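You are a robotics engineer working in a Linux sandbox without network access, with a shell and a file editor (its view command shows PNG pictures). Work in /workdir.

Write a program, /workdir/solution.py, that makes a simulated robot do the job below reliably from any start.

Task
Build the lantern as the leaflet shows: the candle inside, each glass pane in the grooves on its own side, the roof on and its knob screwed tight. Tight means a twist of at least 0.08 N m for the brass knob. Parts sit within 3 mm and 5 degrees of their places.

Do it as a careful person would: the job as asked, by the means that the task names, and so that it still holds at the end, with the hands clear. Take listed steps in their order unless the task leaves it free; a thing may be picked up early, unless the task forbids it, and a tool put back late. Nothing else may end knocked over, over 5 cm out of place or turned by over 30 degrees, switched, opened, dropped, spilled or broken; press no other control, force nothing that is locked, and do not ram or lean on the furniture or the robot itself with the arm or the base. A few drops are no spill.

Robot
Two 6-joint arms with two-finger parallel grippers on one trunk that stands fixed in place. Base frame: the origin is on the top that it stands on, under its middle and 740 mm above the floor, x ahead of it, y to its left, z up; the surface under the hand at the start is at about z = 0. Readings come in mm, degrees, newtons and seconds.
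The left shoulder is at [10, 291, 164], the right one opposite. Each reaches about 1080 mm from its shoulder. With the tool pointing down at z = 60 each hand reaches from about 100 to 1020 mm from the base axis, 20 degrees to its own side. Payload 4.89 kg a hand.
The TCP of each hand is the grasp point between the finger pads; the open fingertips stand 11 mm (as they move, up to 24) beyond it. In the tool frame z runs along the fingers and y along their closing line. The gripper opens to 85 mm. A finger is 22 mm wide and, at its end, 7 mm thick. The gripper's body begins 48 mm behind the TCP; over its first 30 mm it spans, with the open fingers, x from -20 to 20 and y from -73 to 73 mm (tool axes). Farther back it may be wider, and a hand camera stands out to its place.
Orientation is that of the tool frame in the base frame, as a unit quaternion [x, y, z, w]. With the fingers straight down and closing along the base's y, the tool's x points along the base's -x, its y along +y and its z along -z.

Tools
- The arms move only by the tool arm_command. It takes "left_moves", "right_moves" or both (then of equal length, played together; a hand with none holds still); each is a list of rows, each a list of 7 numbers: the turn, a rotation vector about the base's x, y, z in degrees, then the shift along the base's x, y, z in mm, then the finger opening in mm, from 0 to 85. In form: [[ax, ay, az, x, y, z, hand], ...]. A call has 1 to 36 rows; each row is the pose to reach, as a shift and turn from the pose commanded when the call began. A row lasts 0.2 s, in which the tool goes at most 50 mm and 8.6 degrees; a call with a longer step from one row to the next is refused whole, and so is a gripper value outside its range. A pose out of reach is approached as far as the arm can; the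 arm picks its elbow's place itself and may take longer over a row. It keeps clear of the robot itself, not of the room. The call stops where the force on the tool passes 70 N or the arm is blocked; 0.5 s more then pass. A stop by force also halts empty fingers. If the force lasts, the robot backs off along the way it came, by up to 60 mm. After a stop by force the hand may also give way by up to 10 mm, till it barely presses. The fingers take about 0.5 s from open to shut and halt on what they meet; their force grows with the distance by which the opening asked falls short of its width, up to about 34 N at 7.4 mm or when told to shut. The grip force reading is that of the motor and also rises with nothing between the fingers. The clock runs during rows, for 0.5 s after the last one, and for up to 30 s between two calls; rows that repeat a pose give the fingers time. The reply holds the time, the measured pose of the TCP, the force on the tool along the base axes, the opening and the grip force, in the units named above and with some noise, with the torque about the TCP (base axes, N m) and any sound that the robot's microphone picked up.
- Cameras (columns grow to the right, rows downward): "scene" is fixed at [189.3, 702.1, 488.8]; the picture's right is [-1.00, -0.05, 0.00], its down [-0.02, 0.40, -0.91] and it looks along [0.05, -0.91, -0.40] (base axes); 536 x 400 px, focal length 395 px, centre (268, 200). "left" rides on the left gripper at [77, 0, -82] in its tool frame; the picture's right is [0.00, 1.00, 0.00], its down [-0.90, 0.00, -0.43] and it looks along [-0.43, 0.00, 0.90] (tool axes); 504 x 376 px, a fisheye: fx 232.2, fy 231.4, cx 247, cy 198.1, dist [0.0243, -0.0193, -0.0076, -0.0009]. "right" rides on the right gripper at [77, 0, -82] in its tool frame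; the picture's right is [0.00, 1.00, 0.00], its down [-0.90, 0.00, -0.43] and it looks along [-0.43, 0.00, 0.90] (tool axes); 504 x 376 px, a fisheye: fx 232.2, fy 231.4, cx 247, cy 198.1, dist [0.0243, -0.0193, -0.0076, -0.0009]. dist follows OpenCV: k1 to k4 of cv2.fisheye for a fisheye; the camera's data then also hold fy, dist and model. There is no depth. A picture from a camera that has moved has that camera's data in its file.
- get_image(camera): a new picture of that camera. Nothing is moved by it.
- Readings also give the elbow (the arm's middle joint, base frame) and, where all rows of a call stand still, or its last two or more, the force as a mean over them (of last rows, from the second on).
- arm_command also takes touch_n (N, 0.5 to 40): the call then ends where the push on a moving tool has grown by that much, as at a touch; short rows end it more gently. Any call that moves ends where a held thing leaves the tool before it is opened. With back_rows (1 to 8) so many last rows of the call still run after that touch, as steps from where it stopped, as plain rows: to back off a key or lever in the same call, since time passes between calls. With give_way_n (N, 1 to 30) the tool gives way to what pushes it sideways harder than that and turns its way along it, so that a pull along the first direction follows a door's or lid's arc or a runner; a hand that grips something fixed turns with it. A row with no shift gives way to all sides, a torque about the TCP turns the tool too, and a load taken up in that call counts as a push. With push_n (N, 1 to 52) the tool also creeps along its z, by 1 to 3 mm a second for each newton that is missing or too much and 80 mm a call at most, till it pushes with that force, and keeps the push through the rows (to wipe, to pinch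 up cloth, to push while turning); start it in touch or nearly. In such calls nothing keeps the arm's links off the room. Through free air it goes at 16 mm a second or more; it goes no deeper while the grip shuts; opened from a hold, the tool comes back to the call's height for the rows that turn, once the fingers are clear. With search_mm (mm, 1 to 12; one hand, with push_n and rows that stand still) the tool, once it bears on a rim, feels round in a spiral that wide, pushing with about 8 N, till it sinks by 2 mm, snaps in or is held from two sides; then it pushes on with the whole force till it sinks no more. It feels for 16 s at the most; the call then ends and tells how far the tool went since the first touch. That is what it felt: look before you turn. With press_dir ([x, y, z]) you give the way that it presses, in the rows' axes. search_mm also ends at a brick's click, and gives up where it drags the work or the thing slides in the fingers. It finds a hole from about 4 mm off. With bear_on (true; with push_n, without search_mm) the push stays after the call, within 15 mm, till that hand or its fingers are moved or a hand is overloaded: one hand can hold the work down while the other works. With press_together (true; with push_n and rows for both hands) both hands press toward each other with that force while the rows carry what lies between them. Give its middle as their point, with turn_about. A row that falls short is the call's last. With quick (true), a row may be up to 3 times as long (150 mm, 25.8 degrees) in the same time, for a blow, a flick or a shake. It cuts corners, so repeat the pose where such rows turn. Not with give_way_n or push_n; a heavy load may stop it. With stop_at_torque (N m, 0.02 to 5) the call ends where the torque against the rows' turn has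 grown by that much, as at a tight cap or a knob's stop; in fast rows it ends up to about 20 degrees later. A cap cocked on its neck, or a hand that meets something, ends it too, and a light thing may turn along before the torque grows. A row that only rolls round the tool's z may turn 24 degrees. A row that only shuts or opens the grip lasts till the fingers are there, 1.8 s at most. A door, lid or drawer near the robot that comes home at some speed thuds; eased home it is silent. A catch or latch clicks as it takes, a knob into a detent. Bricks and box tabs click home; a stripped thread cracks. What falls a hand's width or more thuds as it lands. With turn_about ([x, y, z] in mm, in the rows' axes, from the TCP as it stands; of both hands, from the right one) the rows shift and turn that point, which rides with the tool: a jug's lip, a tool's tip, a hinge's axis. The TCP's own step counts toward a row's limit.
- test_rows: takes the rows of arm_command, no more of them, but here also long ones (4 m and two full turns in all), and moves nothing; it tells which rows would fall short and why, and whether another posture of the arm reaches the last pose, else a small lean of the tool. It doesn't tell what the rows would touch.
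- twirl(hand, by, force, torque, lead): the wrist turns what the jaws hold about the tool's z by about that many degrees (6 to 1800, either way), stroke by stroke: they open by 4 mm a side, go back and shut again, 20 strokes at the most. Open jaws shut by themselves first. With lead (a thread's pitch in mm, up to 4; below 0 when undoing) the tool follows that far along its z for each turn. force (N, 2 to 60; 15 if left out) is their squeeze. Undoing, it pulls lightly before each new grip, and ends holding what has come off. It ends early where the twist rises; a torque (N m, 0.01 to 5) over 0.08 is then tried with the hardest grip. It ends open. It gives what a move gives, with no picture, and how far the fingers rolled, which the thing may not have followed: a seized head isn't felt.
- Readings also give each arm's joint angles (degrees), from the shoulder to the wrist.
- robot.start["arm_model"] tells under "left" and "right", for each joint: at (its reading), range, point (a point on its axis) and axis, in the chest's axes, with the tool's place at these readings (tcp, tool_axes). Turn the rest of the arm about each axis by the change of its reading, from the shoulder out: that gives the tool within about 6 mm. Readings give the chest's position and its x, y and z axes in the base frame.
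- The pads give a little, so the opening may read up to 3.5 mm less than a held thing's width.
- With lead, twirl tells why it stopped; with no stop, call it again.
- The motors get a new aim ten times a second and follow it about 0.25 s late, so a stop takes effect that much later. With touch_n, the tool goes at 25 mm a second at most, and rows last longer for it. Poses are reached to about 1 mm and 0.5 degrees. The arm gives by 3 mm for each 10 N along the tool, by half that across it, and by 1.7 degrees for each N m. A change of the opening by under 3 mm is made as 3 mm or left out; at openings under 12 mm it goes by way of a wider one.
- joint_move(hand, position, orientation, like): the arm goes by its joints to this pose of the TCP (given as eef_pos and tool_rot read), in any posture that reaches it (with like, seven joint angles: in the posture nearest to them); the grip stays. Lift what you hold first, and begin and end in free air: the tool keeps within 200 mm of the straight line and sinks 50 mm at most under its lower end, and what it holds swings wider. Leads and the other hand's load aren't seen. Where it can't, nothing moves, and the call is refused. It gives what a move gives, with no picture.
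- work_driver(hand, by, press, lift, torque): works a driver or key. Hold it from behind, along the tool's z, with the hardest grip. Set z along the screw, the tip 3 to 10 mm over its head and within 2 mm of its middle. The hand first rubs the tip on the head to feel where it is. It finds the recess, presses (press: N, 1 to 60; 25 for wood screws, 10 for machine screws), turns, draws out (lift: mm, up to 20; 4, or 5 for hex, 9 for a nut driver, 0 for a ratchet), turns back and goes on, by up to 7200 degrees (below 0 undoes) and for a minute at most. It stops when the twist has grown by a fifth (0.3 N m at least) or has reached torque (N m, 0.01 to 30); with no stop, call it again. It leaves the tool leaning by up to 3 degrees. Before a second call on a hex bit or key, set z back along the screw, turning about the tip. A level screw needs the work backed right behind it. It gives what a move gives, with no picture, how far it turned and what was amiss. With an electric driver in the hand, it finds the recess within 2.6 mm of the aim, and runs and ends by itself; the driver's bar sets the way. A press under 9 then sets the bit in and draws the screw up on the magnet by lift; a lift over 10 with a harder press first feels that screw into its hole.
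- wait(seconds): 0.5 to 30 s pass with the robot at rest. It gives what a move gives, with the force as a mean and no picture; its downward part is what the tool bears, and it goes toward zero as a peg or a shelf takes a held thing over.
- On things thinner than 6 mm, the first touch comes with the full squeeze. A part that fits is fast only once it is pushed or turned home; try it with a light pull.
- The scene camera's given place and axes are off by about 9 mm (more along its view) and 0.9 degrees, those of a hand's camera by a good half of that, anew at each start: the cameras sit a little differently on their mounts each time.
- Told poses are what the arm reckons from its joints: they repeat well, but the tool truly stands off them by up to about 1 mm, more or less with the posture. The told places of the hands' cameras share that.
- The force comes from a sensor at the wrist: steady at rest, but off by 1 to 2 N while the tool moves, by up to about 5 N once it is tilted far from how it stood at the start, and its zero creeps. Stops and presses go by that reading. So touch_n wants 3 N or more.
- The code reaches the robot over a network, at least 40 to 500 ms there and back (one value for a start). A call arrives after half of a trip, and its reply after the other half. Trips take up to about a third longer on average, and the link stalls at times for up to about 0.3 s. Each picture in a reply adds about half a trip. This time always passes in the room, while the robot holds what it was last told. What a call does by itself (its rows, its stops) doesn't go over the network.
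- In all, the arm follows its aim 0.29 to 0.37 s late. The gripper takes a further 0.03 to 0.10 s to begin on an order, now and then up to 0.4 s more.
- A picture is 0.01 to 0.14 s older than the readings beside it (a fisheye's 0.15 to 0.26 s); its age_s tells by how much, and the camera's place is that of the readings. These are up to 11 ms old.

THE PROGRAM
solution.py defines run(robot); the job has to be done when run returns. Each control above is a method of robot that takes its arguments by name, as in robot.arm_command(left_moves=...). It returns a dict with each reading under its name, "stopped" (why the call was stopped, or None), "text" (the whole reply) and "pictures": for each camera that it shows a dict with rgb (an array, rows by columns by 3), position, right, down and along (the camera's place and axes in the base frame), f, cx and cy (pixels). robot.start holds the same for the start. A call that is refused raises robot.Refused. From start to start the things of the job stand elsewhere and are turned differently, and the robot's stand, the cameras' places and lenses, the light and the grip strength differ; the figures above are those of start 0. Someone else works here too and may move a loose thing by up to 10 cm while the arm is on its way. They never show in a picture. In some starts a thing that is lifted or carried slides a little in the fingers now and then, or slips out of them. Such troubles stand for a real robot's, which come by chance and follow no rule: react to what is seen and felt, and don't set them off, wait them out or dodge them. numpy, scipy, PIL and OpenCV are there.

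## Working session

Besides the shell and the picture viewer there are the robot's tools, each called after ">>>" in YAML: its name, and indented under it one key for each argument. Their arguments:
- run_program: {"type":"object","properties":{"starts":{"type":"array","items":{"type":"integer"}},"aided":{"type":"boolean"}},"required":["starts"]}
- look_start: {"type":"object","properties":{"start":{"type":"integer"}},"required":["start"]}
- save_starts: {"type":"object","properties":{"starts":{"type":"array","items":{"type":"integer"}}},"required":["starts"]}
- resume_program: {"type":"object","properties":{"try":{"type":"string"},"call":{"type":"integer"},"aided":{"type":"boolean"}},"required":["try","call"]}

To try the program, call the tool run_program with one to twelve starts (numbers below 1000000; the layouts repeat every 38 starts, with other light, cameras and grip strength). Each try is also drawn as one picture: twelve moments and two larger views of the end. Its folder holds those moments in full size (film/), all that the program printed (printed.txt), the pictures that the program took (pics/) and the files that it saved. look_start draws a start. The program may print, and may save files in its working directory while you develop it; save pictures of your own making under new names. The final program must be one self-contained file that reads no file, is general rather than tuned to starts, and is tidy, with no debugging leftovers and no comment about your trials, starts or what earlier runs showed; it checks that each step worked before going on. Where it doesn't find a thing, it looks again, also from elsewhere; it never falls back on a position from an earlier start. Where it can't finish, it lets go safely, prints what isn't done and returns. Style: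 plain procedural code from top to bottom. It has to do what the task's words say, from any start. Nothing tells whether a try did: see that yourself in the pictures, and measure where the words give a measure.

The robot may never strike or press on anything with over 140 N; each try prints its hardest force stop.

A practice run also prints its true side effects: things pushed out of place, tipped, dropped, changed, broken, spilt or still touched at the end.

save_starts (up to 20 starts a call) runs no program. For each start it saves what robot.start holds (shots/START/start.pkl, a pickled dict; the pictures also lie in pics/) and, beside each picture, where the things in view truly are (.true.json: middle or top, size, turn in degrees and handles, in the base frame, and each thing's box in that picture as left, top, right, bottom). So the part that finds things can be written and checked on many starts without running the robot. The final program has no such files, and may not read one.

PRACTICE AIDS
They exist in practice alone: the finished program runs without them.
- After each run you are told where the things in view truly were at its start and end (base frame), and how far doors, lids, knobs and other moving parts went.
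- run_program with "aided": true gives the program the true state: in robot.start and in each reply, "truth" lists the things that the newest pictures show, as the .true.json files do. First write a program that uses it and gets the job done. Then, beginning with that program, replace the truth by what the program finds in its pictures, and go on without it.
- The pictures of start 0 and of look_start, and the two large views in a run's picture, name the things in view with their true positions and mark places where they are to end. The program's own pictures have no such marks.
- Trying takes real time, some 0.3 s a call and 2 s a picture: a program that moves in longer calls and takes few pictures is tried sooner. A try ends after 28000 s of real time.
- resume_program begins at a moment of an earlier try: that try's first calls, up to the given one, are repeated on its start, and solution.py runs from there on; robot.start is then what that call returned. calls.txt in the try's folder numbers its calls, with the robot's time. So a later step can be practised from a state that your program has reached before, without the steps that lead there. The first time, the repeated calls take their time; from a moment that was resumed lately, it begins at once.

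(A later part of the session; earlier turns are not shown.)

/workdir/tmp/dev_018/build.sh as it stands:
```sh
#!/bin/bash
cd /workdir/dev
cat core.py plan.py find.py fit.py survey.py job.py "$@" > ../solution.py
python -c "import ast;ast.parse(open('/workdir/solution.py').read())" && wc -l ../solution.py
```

```bash
cd /workdir; wc -l dev/*.py; cat dev/build.sh
```

```text
    45 dev/base.py
    80 dev/cal0.py
    15 dev/cal1.py
    26 dev/cal2.py
    28 dev/cal3.py
    26 dev/cal4.py
    45 dev/col.py
   339 dev/core.py
   104 dev/dbg.py
    56 dev/e1.py
    78 dev/e2.py
    55 dev/e3.py
    23 dev/e4.py
    26 dev/e5.py
    26 dev/e6.py
    31 dev/e7.py
    23 dev/e8.py
    12 dev/ed.py
    29 dev/ends.py
    21 dev/ends2.py
    42 dev/ev.py
   193 dev/fallen.py
    60 dev/feas.py
    32 dev/feas2.py
    92 dev/find.py
   216 dev/fit.py
    17 dev/fl.py
    26 dev/geo.py
    22 dev/geo2.py
   427 dev/job.py
    21 dev/kn.py
    29 dev/kn2.py
    13 dev/kn3.py
     9 dev/kn4.py
    45 dev/lib.py
    94 dev/main.py
    32 dev/mc.py
    29 dev/mkends.py
    22 dev/mkends2.py
    12 dev/mkpc.py
    11 dev/mont.py
    11 dev/pc.py
    48 dev/pl.py
    45 dev/pl2.py
   179 dev/plan.py
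    28 dev/pm.py
    12 dev/prep.py
     6 dev/res.py
   243 dev/rescue.py
    24 dev/slides.py
   141 dev/survey.py
     9 dev/t.py
    24 dev/t10.py
    23 dev/t11.py
    19 dev/t2.py
   199 dev/t3.py
     5 dev/t4.py
    12 dev/t5.py
     7 dev/t6.py
    10 dev/t7.py
    25 dev/t8.py
     8 dev/t9.py
    21 dev/tfind.py
    25 dev/tmp_edit.py
    18 dev/view.py
    12 dev/x.py
    21 dev/xdrop.py
     8 dev/y.py
     9 dev/z.py
  3724 total
#!/bin/bash
cd /workdir/dev
cat core.py plan.py find.py fit.py survey.py job.py fallen.py rescue.py main.py "$@" > ../solution.py
python -c "import ast;ast.parse(open('/workdir/solution.py').read())" && wc -l ../solution.py
```

```bash
cd /workdir; cat runs/072_start259/printed.txt; tail -30 runs/072_start259/log.txt | cut -c1-260; ls -la --time-style=full-iso runs/072_start259 | tail -12
```

```text
[204] STOP arm_command stopped in row 12 (left hand): the held thing left the tool; the commanded pose is now the measured one
[204] EXTRA arm_command {'heard': 'thud'}
[204] PRINT At the post 3: the left arm stopped: stopped in row 12 (left hand): the held thing left the tool; the commanded pose is now the measured one.
[204] STOCK l t365.1 p[226.6, 32.3, 273.0] F[0.2, -0.3, -0.1] T[0.03, 0.04, 0.01] gap 0.0 post 3
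[222]   ODD {'name': 'grooved post', 'centre': [180.0, 80.0, 30.0], 'size': [16.0, 16.0, 130.0], 'yaw': 51.0, 'tilt': 90, 'foot_top_z': [22.0, 38.0]}
[240]   ODD {'name': 'grooved post', 'centre': [180.0, 80.0, 30.0], 'size': [16.0, 16.0, 130.0], 'yaw': 51.0, 'tilt': 90, 'foot_top_z': [22.0, 38.0]}
[240] FIND [40, 41, 42, 43, 44, 45, 46, 47]
[240]   found base score 0.69 moved 5.0 q0.80 [180.92 136.92   0.  ] y80.24 l[0. 0.] | err [-0.1  0.9 -0. ] yaw 0.2 tilt 0
[240]   found roof score 0.92 moved 2.1 q0.81 [ 169.18 -217.76    0.  ] y23.78 l[0. 0.] | err [0.2 0.2 0. ] yaw -0.2 tilt 0
[240]   found red pane score 0.68 moved 1.7 q0.76 [248.2  314.33   6.  ] y91.14 l[0.97 0.01] | err [ 1.1  0.3 -0. ] yaw 0.1 tilt 2
[240]   found yellow pane score 0.68 moved 5.6 q0.54 [381.07 391.25   6.  ] y67.73 l[-0.45  0.2 ] | err [-1.3 -0.6 -0. ] yaw -0.3 tilt 2
[240]   found green pane score 0.67 moved 2.9 q0.71 [246.03 426.18   6.  ] y91.63 l[0.98 0.01] | err [ 1.  -1.8 -0. ] yaw 0.6 tilt 2
[240]   found blue pane score 0.65 moved 1.6 q0.72 [340.28 285.59   6.  ] y67.62 l[ 1.34 -0.52] | err [ 0.5  0.1 -0. ] yaw -0.4 tilt 2
[240]   found post 4 score 0.84 moved 5.4 q0.92 [ 408.02 -219.65    6.  ] y18.41 l[0. 0.] | err [ 0.   0.3 -0. ] yaw 2.4 tilt 0
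[240]   found post 4 score 0.84 moved 5.5 q0.86 [ 408.32 -219.42    0.  ] y19.68 l[0. 0.] | err [ 0.3  0.6 -6. ] yaw 3.7 tilt 0
[240]   found post 4 score 0.84 moved 5.5 q0.66 [ 408.05 -219.69   22.  ] y19.58 l[0. 0.] | err [ 0.   0.3 16. ] yaw 3.6 tilt 0
[240]   found post 3 score 0.64 moved 6.1 q0.26 [214.78  58.53   6.  ] y-16.35 l[0. 0.] | err [ -3.2 -25.5   2. ] yaw -6.4 tilt 0
[240]   found post 3 score 0.64 moved 3.0 q0.24 [211.13  61.13   0.  ] y-17.93 l[0. 0.] | err [ -6.9 -22.9  -4. ] yaw -7.9 tilt 0
[240]   found post 3 score 0.64 moved 4.0 q0.27 [212.85  60.06  22.  ] y6.31 l[0. 0.] | err [ -5.1 -23.9  18. ] yaw 16.3 tilt 0
[240]   found knob score 0.72 moved 2.5 q0.85 [369.87 193.38   0.  ] y0.00 l[0. 0.] | err [-0.1  0.4  0. ] yaw 0.0 tilt 0
[240] missing ['post 3']
[240] SPOT post 3 [180.  80.  38.] yaw 138 score 0.88
[254]   search post 3 [48, 49, 50] [178.8  80.9  29.1] tilt 90.1 | err [-1.2  0.9 -0.9] yaw -0.7 tilt 90
[258]   search post 3 [48, 49, 50, 51] [182.9  78.6  34.7] tilt 84.7 | err [ 2.9 -1.4  4.7] yaw 1.6 tilt 90
[258]   fit post 3 v[48, 49, 50, 51] s3 q[0.54 0.56 0.28 0.4 ] d[ 1.93 -0.28  1.07] r[ 2.04 -1.64  0.  ] [232.32  38.46  28.55] y-129.01 l[-44.45  36.01] | err [ 1.9 -0.7  2.2] yaw -0.0 tilt 90
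[258]   found post 3 score 0.64 moved 3.9 q0.20 [179.22  82.12   6.  ] y-138.05 l[0. 0.] | err [-38.8  -1.9   2. ] yaw -38.1 tilt 0
[258]   found post 3 score 0.64 moved 2.0 q0.20 [182.59  81.16   0.  ] y-155.70 l[0. 0.] | err [ 2.6  1.2 35. ] yaw -26.7 tilt 90
[258]   found post 3 score 0.64 moved 2.6 q0.24 [180.07  81.1   22.  ] y-148.40 l[0. 0.] | err [-37.9  -2.9  18. ] yaw 41.6 tilt 0
[258]   top [0. 4.]
[258] DRAG post 3
-rw-r--r--   1 agent agent   576506 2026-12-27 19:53:46.738617692 +0000 v040.pkl
-rw-r--r--   1 agent agent   576760 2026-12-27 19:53:49.977613829 +0000 v041.pkl
-rw-r--r--   1 agent agent   576760 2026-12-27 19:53:52.632390348 +0000 v042.pkl
-rw-r--r--   1 agent agent   576635 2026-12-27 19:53:56.650772812 +0000 v043.pkl
-rw-r--r--   1 agent agent   576509 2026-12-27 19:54:02.386789905 +0000 v044.pkl
-rw-r--r--   1 agent agent   576509 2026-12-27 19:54:05.925894776 +0000 v045.pkl
-rw-r--r--   1 agent agent   576638 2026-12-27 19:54:09.072615787 +0000 v046.pkl
-rw-r--r--   1 agent agent   576638 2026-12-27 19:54:11.943765170 +0000 v047.pkl
-rw-r--r--   1 agent agent   576878 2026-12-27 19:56:15.959185003 +0000 v048.pkl
-rw-r--r--   1 agent agent   576749 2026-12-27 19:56:19.437497271 +0000 v049.pkl
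-rw-r--r--   1 agent agent   576749 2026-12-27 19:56:22.390817853 +0000 v050.pkl
-rw-r--r--   1 agent agent   577043 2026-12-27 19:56:29.754275260 +0000 v051.pkl
```

```bash
cd /workdir; cat dev/fallen.py dev/rescue.py
```

```text
# ---------------------------------------------------------------- finding a part that has fallen

WAIST = {"candle": 8, "post": 65, "pane": 54, "roof": 41, "knob": 15.5}
PIECES = {"post": [BODIES["post"]], "pane": [BODIES["pane"]], "candle": [BODIES["candle"][::3]],
          "roof": [np.r_[BODIES["roof"], ring(14, 30)], np.r_[ring(14, 30), ring(14, 52)]],
          "knob": [np.r_[ring(6.7, 0, 12), ring(6.7, 10, 12)], np.r_[ring(6.7, 6.5, 12), BODIES["knob"][36::3]]]}


def waist_of(name, pose):
    return pose @ frame(UP * WAIST[kind(name)])


def tilt_of(pose):
    return float(np.degrees(np.arccos(np.clip(pose[2, 2], -1, 1))))


def rolled_level(name, pose):
    """The pose of a lying part, turned about its own axis till its x is level and its y points up."""
    axes = spin(heading(pose[:3, 2]) + 90) @ turn([tilt_of(pose), 0, 0])
    return frame(waist_of(name, pose)[:3, 3], axes) @ frame(-UP * WAIST[kind(name)])


def spot_fallen(name, views):
    """Where the part's colour shows, for a post also the way in which it lies, and how well it shows."""
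    if kind(name) == "post":
        lines = [np.linspace([-half, 0, low], [half, 0, high], 5)
                 for half, low, high in ((54, 14, 14), (54, 38, 38), (54, 14, 46), (44, 22, 86), (30, 22, 118))]
        shapes = [(line, np.r_[line[::2] + [0, 26, 0], line[::2] - [0, 26, 0]],
                   range(0, 360 if np.ptp(line[:, 2]) else 180, 6))
                  for line in lines]
    else:
        radius = {"pane": 34, "roof": 45, "candle": 10, "knob": 6}[kind(name)]
        shapes = [(ring(radius, z), ring(2 * radius + 12, z), [0]) for z in (14, 30)]
    if kind(name) == "pane":
        shapes.append((lattice([-33, 0, 33], [0], [30, 70]), lattice([-75, 75], [0], [50]), range(0, 180, 10)))
    colour = COLOUR_OF[name]
    grid = survey_grid(views, vec(340, -20, 0), vec(380, 640), 4, blocks(state["things"], [name]))
    matches = [(*best_match(grid, [(colour, 1, inner), (colour, -0.7, outer)], yaws, robot_places()), inner[:, 2].mean())
               for inner, outer, yaws in shapes]
    pose, score, height = max(matches, key=lambda match: match[1])
    return at_level(pose, height), score


def paint(canvas, view, pieces, pose, value):
    """Fill the silhouettes of convex pieces."""
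    for piece in pieces:
        pixels = np.round(8 * project(view, apply(pose, piece))).astype(np.int32)
        cv2.fillConvexPoly(canvas, cv2.convexHull(pixels), value, shift=3)
    return canvas


def gain_map(name, view):
    """For each pixel, what speaks for or against the part being there; nothing does where other parts are."""
    likeness = colour_maps(view)[..., COLOURS.index(COLOUR_OF[name])]
    pixels = np.dstack(np.indices(likeness.shape)[::-1])
    gain = ((likeness - 0.4) * unhidden(view, on_level(view, pixels, 10), STAND)).astype(np.float32)
    for other, pose in state["things"].items():
        if other in PARTS and other != name:
            paint(gain, view, PIECES[kind(other)], pose, 0)
    return gain


def search_pose(name, views, spot):
    """The pose near the spot in which the part covers most of its colour, by drawing ever closer guesses."""
    random, gains = np.random.default_rng(0), [gain_map(name, view) for view in views]
    scatter = np.ptp(np.concatenate(PIECES[kind(name)]), axis=0).max() / 20

    def rated(pose):
        if kind(name) == "post" and lean_of(pose) > 40:
            pose = rolled_level(name, pose)
        lowest = apply(pose, np.concatenate(PIECES[kind(name)]))[:, 2].min()
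        pose = shifted(pose, UP * (-lowest if lowest < 12 else 21 - lowest if lowest < 32 else 0))
        pieces = [body_of(name, pose)] if kind(name) == "post" else PIECES[kind(name)]
        masks = [paint(np.zeros(gain.shape, np.uint8), view, pieces, pose, 1) for view, gain in zip(views, gains)]
        return sum(cv2.mean(gain, mask)[0] * cv2.countNonZero(mask) for gain, mask in zip(gains, masks)), pose

    turns = [*Rotation.random(300, random).as_matrix(), *(turn(random.normal(0, 8, 3)) for _ in range(30)),
             *(turn(random.normal(0, 8, 3)) @ turn([0, 90, 0]) @ spin(90) for _ in range(70))]
    guesses = [rated(spot @ frame(random.normal(0, scatter, 3), axes) @ frame(-UP * WAIST[kind(name)])) for axes in turns]
    for size in np.geomspace(1, 0.05, 14):
        guesses = sorted(guesses, key=lambda guess: -guess[0])[:12]
        guesses += [rated(moved(pose, waist_of(name, pose), random.normal(0, 1.6 * scatter * size, 3),
                                random.normal(0, 25 * size, 3)))
                    for _, pose in guesses for _ in range(14)]
    return max(guesses, key=lambda guess: guess[0])[1]


def groove_line(name, face, view, heights):
    """Along the face of a post that looks along x: above zero where the view shows a groove, below where it shows none."""
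    strip = apply(face, lattice([8], np.linspace(-6, 6, 25), heights).reshape(25, -1, 3))
    eye = apply(np.linalg.inv(face), view["pose"][:3, 3])
    seen = unhidden(view, strip[12], blocks(state["things"], [name]))
    if eye[0] < 0.6 * abs(eye[1]) or seen[50:-50].sum() < 25:
        return 0 * heights
    light = gaussian_filter1d(sample(np.log(view["rgb"].astype(np.float32).mean(2) + 6), project(view, strip)), 1.5)
    line = (np.minimum(light[:-12], light[12:]) - light[6:-6]).max(0)
    depth = np.median(line[50:-50][seen[50:-50]])
    return (np.clip(line, 0, depth) - depth / 2) * seen * (depth > 0.17)


def ends_evidence(name, pose, views):
    """How much speaks for a post's top being where the pose has it, and how far along itself the post has to shift.

    Its grooves run out at its top and end short of its foot.
    """
    heights = np.arange(-30, 161)
    groove = sum(groove_line(name, pose @ standing([0, 0, 0], yaw), view, heights)
                 for view in views for yaw in range(0, 360, 90))
    line = apply(pose, lattice([-5, 5], [8], heights)).reshape(2, -1, 3)
    wood = votes(views, line, blocks(state["things"], [name]))[..., COLOURS.index("walnut")].mean(0)
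    wood -= np.median(wood) / 2
    matches = [max((groove[first + k:first + k + 113].sum() + wood[30 + k:160 + k].sum() - 0.01 * k * k, k)
                   for k in range(-15, 16))
               for first in (47, 30)]
    return (matches[0][0] - matches[1][0]) / 8, max(matches)[1]


def top_evidence(name, pose, view):
    """How much the view speaks for the part's top being where the pose has it.

    A pane has its white blossom above the middle; a candle has its amber flame in the middle of its top.
    """
    if kind(name) == "pane":
        points = [apply(pose, lattice(range(-12, 13, 4), [0], heights)) for heights in (range(62, 75, 3), range(34, 47, 3))]
        upper, lower = votes([view], np.array(points), [])[..., COLOURS.index("white")].mean(1)
        return upper - lower
    eye = apply(np.linalg.inv(pose), view["pose"][:3, 3])
    facing = np.round(eye[2] / np.linalg.norm(eye))
    warmth = np.log(view["rgb"].astype(np.float32) + 10) @ np.float32([1, 0, -1])
    middle, rim = sample(warmth, project(view, apply(pose, [ring(radius, 16 * (facing > 0)) for radius in (1.5, 12)])))
    return (np.median(middle) - np.median(rim) - 0.3) * facing


def hole_depth(pose, view):
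    """How deep the darkest spot on the knob is: its dome has none, its thread and its neck are dark."""
    waist = waist_of("knob", pose)[:3, 3]
    grid = level_grid(waist, 20, 1, waist[2])
    light = sample(np.log(view["rgb"].astype(np.float32).mean(2) + 10), project(view, grid))
    pits = cv2.morphologyEx(light, cv2.MORPH_BLACKHAT, cv2.getStructuringElement(cv2.MORPH_ELLIPSE, (9, 9)))
    return pits[np.linalg.norm(grid - waist, axis=-1) < 9].max()


def right_way_up(name, pose, views):
    """The pose, turned end over end if the pictures say so; None if they do not tell top from foot."""
    if name == "roof":
        return pose
    if kind(name) == "post":
        evidence, shift = ends_evidence(name, pose, views)
        pose = pose @ frame(shift * UP)
    else:
        evidence = sum(top_evidence(name, pose, view) for view in views)
    if abs(evidence) < 0.3:
        return None
    return pose if evidence > 0 else moved(pose, waist_of(name, pose), [0, 0, 0], [0, 180, 0])


def side_look(hand, name, direction, view):
    """A pose of the tool, as low as may be, from which its camera sees the whole part from that direction."""
    pose = state["things"][name]
    middle, ends = waist_of(name, pose)[:3, 3], apply(pose, lattice([-6, 6], [0], np.linspace(0, 2 * WAIST[kind(name)], 7)))
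    for height, slant, aside, yaw in lattice((60, 95, 130, 190), (0.9, 0.6), (0, 25, -25), (0, 85, -85, 45, -45)):
        eye = middle + spin(direction) @ vec(slant * (height + 70), aside, 0)
        goal = pointing_down(at_height(eye, height), direction + 180 + yaw) @ frame([-CAMERA_AT[0], 0, 0])
        seen = {**view, "pose": goal @ np.linalg.inv(view["tool"]) @ view["pose"], "tool": goal}
        if unhidden(seen, ends, blocks(state["things"], [name])).all():
            if clearance(hand, [shifted(goal, rise * UP) for rise in (0, 40, 80, 130)], 85).min() > 10:
                return goal
    return None


def examine(name, spot):
    """Look at the spot from above and from two sides; returns the part's pose, how well it fits, and the views."""
    rounds = [[pointing_down(at_height(spot[:3, 3] + offset, 195), yaw) for yaw in (0, 60, -60, 120, -120)]
              for offset in ring(70, 0, 3)]
    hand = state["hand"] = max(HANDS, key=lambda hand: sum(min(clearance(hand, poses, 85).max(), 60) for poses in rounds))
    views = []
    for poses in rounds:
        if clearance(hand, poses, 85).max() > 0:
            travel(hand, roomiest(hand, poses), gap=85)
            views.append(look(hand))
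    if not views:
        raise Trouble(f"no arm can get at the {name}")
    pose = state["things"][name] = search_pose(name, views, spot)
    spot = standing(waist_of(name, pose)[:3, 3], heading(pose[:3, 2]))
    for side in {"candle": (0, 180), "knob": (90, 210, 330)}.get(name, (90, -90)):
        goal = side_look(hand, name, yaw_of(spot) + side, views[0])
        if goal is not None:
            travel(hand, goal)
            views.append(look(hand))
    pose = search_pose(name, views, spot)
    spread = (3, 3, 3, 5, 5, 5 * (kind(name) in ("pane", "roof") or lean_of(pose) < 40))
    return *fit_edges(views, name, pose, spread, (4, 2.5, 1.5), waist_of(name, pose)), views

# ---------------------------------------------------------------- picking up a part that has fallen

SIDE_WIDTH = {"candle": 37, "post": 16, "pane": 82}
SIDE_HEIGHTS = {"candle": [-5], "post": [65, 45, 25], "pane": [54, 40, 26]}
SIDE_DEPTH = {"candle": 15, "post": 17, "pane": 11}
RESTING = {"candle": 19, "post": 8, "pane": 1.5}


def laid(name, pose):
    """The pose of a lying part with its x made level and its y up, and flat on the table if it nearly is."""
    middle = waist_of(name, pose)[:3, 3]
    if abs(90 - tilt_of(pose)) < 6 and middle[2] < RESTING[kind(name)] + 5:
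        axes = spin(heading(pose[:3, 2])) @ turn([0, 90, 0])
        pose = frame(at_height(middle, RESTING[kind(name)]), axes) @ frame(-UP * WAIST[kind(name)])
    return rolled_level(name, pose)


def side_grips(name):
    """Poses of the tool, in the frame of a laid part, at which it holds the part with its camera toward the foot."""
    return [frame([0, SIDE_DEPTH[kind(name)], height], spin(-90) @ turn([0, 90, 0])) for height in SIDE_HEIGHTS[kind(name)]]


def pick_room(hand, name, goal, gap):
    """Room for the hand on its way along its own z to the goal; little if the tool leans far."""
    poses = [goal @ frame(-back * UP) for back in (3, 25, 55)]
    poses += [raised(poses[-1], height) for height in (140, travel_height(60))]
    return min(clearance(hand, poses, gap, [name]).min(), 50 - tilt_of(goal @ frame([0, 0, 0], DOWN)), 12)


def pushes_along(body, shift):
    """Poses of the shut fingers behind a body, on the table or on a low support; each with its stroke and a cost."""
    way, middle = shift / np.linalg.norm(shift), body.mean(0)
    across = np.cross(UP, way)
    for aside in (0, 24, -24) if np.ptp(body @ across) > 60 else (0,):
        lane = body[np.abs((body - middle) @ across - aside) < 9]
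        if len(lane):
            rear = lane[np.argmin(lane @ way)]
            for back, floor, yaw in lattice((15, 26), (0, 22) if rear[2] > 21 else (0,), range(0, 360, 45)):
                tips = at_height(middle + aside * across + ((rear - middle) @ way - back) * way, floor + 4)
                for lean, toward in ((0, 0), (26, 0), (26, 55), (26, -55), (30, 90), (30, -90)):
                    pose = frame(tips + 0.15 * lean * UP,
                                 turn(lean * spin(toward) @ across) @ spin(heading(way) + yaw) @ DOWN)
                    yield pose @ frame(-24 * UP), shift + (back - 10) * way, 0.1 * (abs(aside) + lean)


def push_free(name, pose):
    """Push the part with the shut fingers, past what stands around it, to where it has more room."""
    x, y, low, high = BLOCKS[kind(name)][0]
    body = apply(pose, lattice(np.linspace(-x, x, 2 + x // 6), np.linspace(-y, y, 2 + y // 6), np.linspace(low, high, 12)))
    obstacles = blocks(state["things"], [name]) + STAND

    def room(points):
        return from_blocks(np.c_[points, np.zeros(len(points))][:, None], obstacles)

    def merit(shift):
        rubbing = sum(np.maximum(np.minimum(room(body), 5) - room(body + t * shift), 0).mean() for t in (0.1, 0.3, 0.6, 1))
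        return np.minimum(room((body + shift) * [1, 1, 0] + 5 * UP), 35).mean() - 15 * rubbing

    ways = []
    for rank, shift in enumerate(sorted(np.r_[ring(50, 0, 24), ring(25, 0, 12)], key=merit, reverse=True)[:20]):
        if ways and rank >= 8:
            break
        pushes, worth = list(pushes_along(body, shift)), merit(shift)
        down = [shifted(start @ frame(-min(rise, 45) * UP), max(0, rise - 45) * UP)
                for start, _, _ in pushes for rise in (0, 20, 45, 130)]
        along = [shifted(start, t * push) for start, push, _ in pushes for t in (0.35, 0.7, 1)]
        for hand in HANDS:
            spaces = np.minimum(clearance(hand, down, 0).reshape(-1, 4).min(1),
                                clearance(hand, along, 0, [name]).reshape(-1, 3).min(1))
            ways += [(worth + 0.5 * min(space, 6) - cost - turn_cost(start, state[hand]["aim"]), hand, start, push)
                     for space, (start, push, cost) in zip(spaces, pushes) if space > 1]
    if not ways:
        raise Trouble(f"no arm can get at the {name}")
    _, hand, start, push = max(ways, key=lambda way: way[0])
    state["hand"] = hand
    state["handled"].add(name)
    state["failed grips"].clear()
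    travel(hand, start @ frame(-45 * UP), gap=0)
    if move(hand, start, *steps_between(start, shifted(start, -9 * UP), 1), step=3, touch_n=3.5):
        go(hand, shifted(state[hand]["aim"], 0.8 * UP))
    move(hand, shifted(state[hand]["aim"], push), step=4, touch_n=8)
    go(hand, shifted(state[hand]["aim"], -0.1 * push), shifted(state[hand]["aim"], 50 * UP - 0.1 * push), step=10)
    raise Trouble(f"the {name} had to be pushed into the open")


def pick_up(name, pose, views):
    """Grip a part that leans by its top and one that lies by its sides; returns whether there was room for that."""
    lying, gap = tilt_of(pose) > 40, OPENING[kind(name)]
    width, grips = WIDTH[kind(name)], [grip for _, grip in grips_of(name)]
    offers = dict.fromkeys(HANDS, [])
    if lying:
        if name == "roof" or kind(name) == "pane" and abs(pose[2, 0]) > 0.12:
            return False
        straight = [grip for cost, grip in grips_of(name) if cost == 0]
        offers = {hand: [(best_place(OTHER[hand], name, grip, places_of(name))[0], grip) for grip in straight]
                  for hand in HANDS}
        width, grips = SIDE_WIDTH[kind(name)], side_grips(name)
        gap, pose = min(85, width + 12), laid(name, pose)
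    ways = []
    for hand in HANDS:
        for grip in grips:
            placing = max(merit for merit, _ in offers[hand]) if lying else best_place(hand, name, grip, places_of(name))[0]
            room = pick_room(hand, name, pose @ grip, gap)
            if room > 1.5 and all(gap_between(pose @ grip, failed)[0] > 8 for failed in state["failed grips"]):
                ways.append((room + min(placing, 8) + 0.1 * grip[2, 3] + (hand == state["hand"]), hand, grip))
    if not ways:
        return False
    _, hand, grip = max(ways, key=lambda way: way[0])
    state["hand"] = hand
    travel(hand, pose @ grip @ frame(-55 * UP), gap=gap)
    views = [look(hand)]
    pose = fit_edges(views, name, pose, (2, 0.3, 2, 0.2, 2, 0) if lying else (2, 2, 0.3, 0.2, 0.2, 2),
                     (3, 1.5), waist_of(name, pose))[0]
    goal = pose @ grip
    state["failed grips"].append(goal)
    settle(hand, goal @ frame(-12 * UP), np.zeros(3), 0.5)
    if move(hand, state[hand]["aim"] @ frame(UP * (12 + 6 * lying)), step=1, touch_n=4) and kind(name) != "pane":
        go(hand, state[hand]["aim"] @ frame(-2.5 * UP))
    move(hand, gap=width - 9 if width > 60 else 0, rest=2)
    deeper = (np.linalg.inv(goal) @ tool_pose(hand))[2, 3]
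    state[hand]["held"] = {"name": name, "grip": grip @ frame(deeper * UP), "from": state[hand]["aim"], "width": width,
                           "by top": not lying, "offers": offers[hand]}
    state["things"].pop(name)
    check_hold(hand)
    go(hand, shifted(state[hand]["aim"], 30 * UP), step=5)
    check_hold(hand)
    state["failed grips"].clear()
    return True


def leaning(point, toward, lean, yaw):
    """The tool with the point between its fingertips, leaning toward a heading and closing across that."""
    return standing(point, toward) @ frame([0, 0, 0], turn([0, lean, 0])) @ pointing_down(17 * UP, yaw)


def turn_over(pose):
    """Grip the fallen knob with the tool leaning toward its top and set it down in the open, leaning the other way.

    In a tight place it is gripped from wherever there is room and only carried out. Returns whether there was any.
    """
    head, gap, ways = apply(pose, 14 * UP), 40, []
    for hand, aside, lean, yaw in product(HANDS, range(-180, 180, 15), (28, 14, 0), (180, 0)):
        toward, off = heading(pose[:3, 2]) + aside, abs(aside) * (tilt_of(pose) < 160)
        room = pick_room(hand, "knob", leaning(head, toward, lean, yaw), gap)
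        merit = 8 * min(room, 6) + lean + yaw / 12 + (hand == state["hand"]) - min(off, 60) - 0.2 * abs(wrap(off, 180))
        if room > 1.5:
            ways.append((merit, hand, toward, lean, yaw, tilt_of(pose) * (off < 45)))
    if not ways:
        return False
    _, hand, toward, lean, yaw, tilt = max(ways)
    goal, state["hand"] = leaning(head, toward, lean, yaw), hand
    spots = level_grid(vec(350, 100 * SIDE[hand]), vec(90, 240), 30, 14).reshape(-1, 3)
    openness = from_blocks(np.c_[spots, 0 * spots[:, 0]][:, None], blocks(state["things"], ["knob"]) + STAND)
    spots = spots[np.argsort(openness)[-12:]]
    ends = [(back, leaning(spot, toward, max(lean - tilt, -back), yaw))
            for back, spot, toward in product((55, 38), spots, range(0, 360, 45))]
    rooms = clearance(hand, [shifted(end, rise * UP) for _, end in ends for rise in (0, 100, 240)],
                      gap, ["knob"]).reshape(-1, 3).min(1)
    end = ends[np.argmax([8 * min(room, 8) + back - turn_cost(end, goal) for room, (back, end) in zip(rooms, ends)])][1]
    travel(hand, goal @ frame(-55 * UP), gap=gap)
    settle(hand, goal @ frame(-20 * UP), np.zeros(3), 0.6)
    go(hand, state[hand]["aim"] @ frame(20 * UP), step=3, touch_n=5)
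    go(hand, gap=0, rest=2)
    state[hand]["held"] = {"name": "knob", "grip": np.linalg.inv(state["things"].pop("knob")) @ goal, "from": end,
                           "width": WIDTH["knob"], "by top": False}
    check_hold(hand)
    set_down(hand)
    return True


def hand_over(giver):
    """Hold the part upright for the other hand, which takes it by its top."""
    things, taker, held = state["things"], OTHER[giver], state[giver]["held"]
    name = held["name"]
    travel(giver, pointing_down([380, 0, 350], -30 * SIDE[giver]))
    go(giver, state[giver]["aim"] @ frame([0, 0, 0], turn([0, -90, 0])))
    check_hold(giver)
    things[name] = tool_pose(giver) @ np.linalg.inv(held["grip"])

    def best_offer():
        rooms = clearance(taker, [things[name] @ grip for _, grip in held["offers"]], OPENING[kind(name)], [name])
        return things[name] @ held["offers"][np.argmax(np.minimum(rooms, 12) + [merit for merit, _ in held["offers"]])][1]

    for _ in range(2):
        pose, goal = approach(taker, name, np.linalg.inv(things[name]) @ best_offer())
        if gap_between(goal, best_offer())[1] < 45:
            break
    grasp(taker, name, pose, goal, frame(at_height(held["from"][:3, 3], GRIP_HEIGHT[kind(name)]), goal[:3, :3]))
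    check_hold(taker)
    let_go(giver)
    state["hand"] = taker
    go(giver, state[giver]["aim"] @ frame(-70 * UP), step=15)
    make_way_for(taker)
    things.pop(name)
    look_at_load(taker, JUST_GRIPPED)


def check_place(name, place):
    """Look from close by whether a part has dropped into its place."""
    base = state["things"]["base"]
    _, hand, grip = max(((best_place(hand, name, grip, [place])[0] - cost, hand, grip)
                         for hand in HANDS for cost, grip in grips_of(name)), key=lambda way: way[0])
    state["hand"] = hand
    go(hand, gap=OPENING[kind(name)])
    confirm(hand, name, place, shifted(base @ place @ grip, 52 * UP))


def recover(name):
    """Find a part that may have fallen, and pick it up unless it stands upright."""
    things = state["things"]
    spot, score = spot_fallen(name, state["views"])
    if score < 0.5 and name in things:
        if kind(name) == "post":
            return state["doubtful"].discard(name)
        spot = waist_of(name, things[name])
    elif score < 0.38:
        place = max(places_of(name), key=lambda place: mark_score(name, things["base"] @ place, state["views"]))
        if kind(name) == "post" or mark_score(name, things["base"] @ place, state["views"]) < 0.2:
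            raise Trouble(f"the {name} is not to be seen")
        return check_place(name, place)
    things.pop(name, None)
    pose, shares, views = examine(name, spot)
    things[name] = pose
    for place in places_of(name) if kind(name) in ("candle", "pane") and lean_of(pose) < 4 else []:
        if gap_between(waist_of(name, pose), waist_of(name, things["base"] @ place))[0] < 3.5:
            return check_place(name, place)
    guess = standing(waist_of(name, pose)[:3, 3], heading(pose[:3, 1]) - 90)
    upright, upright_shares = stand_on_table_or_holder(name, guess, views)
    if name == "knob":
        least = 0.35 if lean_of(pose) < 42 and np.mean([hole_depth(pose, view) for view in views]) < 0.34 else np.inf
    else:
        least = 0.35 if lean_of(pose) < 6 else max(0.6, shares.mean())
    if upright_shares.mean() > least:
        state["doubtful"].discard(name)
        return record(name, upright)
    if shares.mean() < 0.25:
        raise Trouble(f"cannot make out how the {name} lies")
    if name == "knob" and turn_over(pose):
        raise Trouble("the knob had to be turned over")
    righted = None if name == "knob" else right_way_up(name, pose, views)
    if righted is None or not pick_up(name, righted, views):
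        push_free(name, pose)
```

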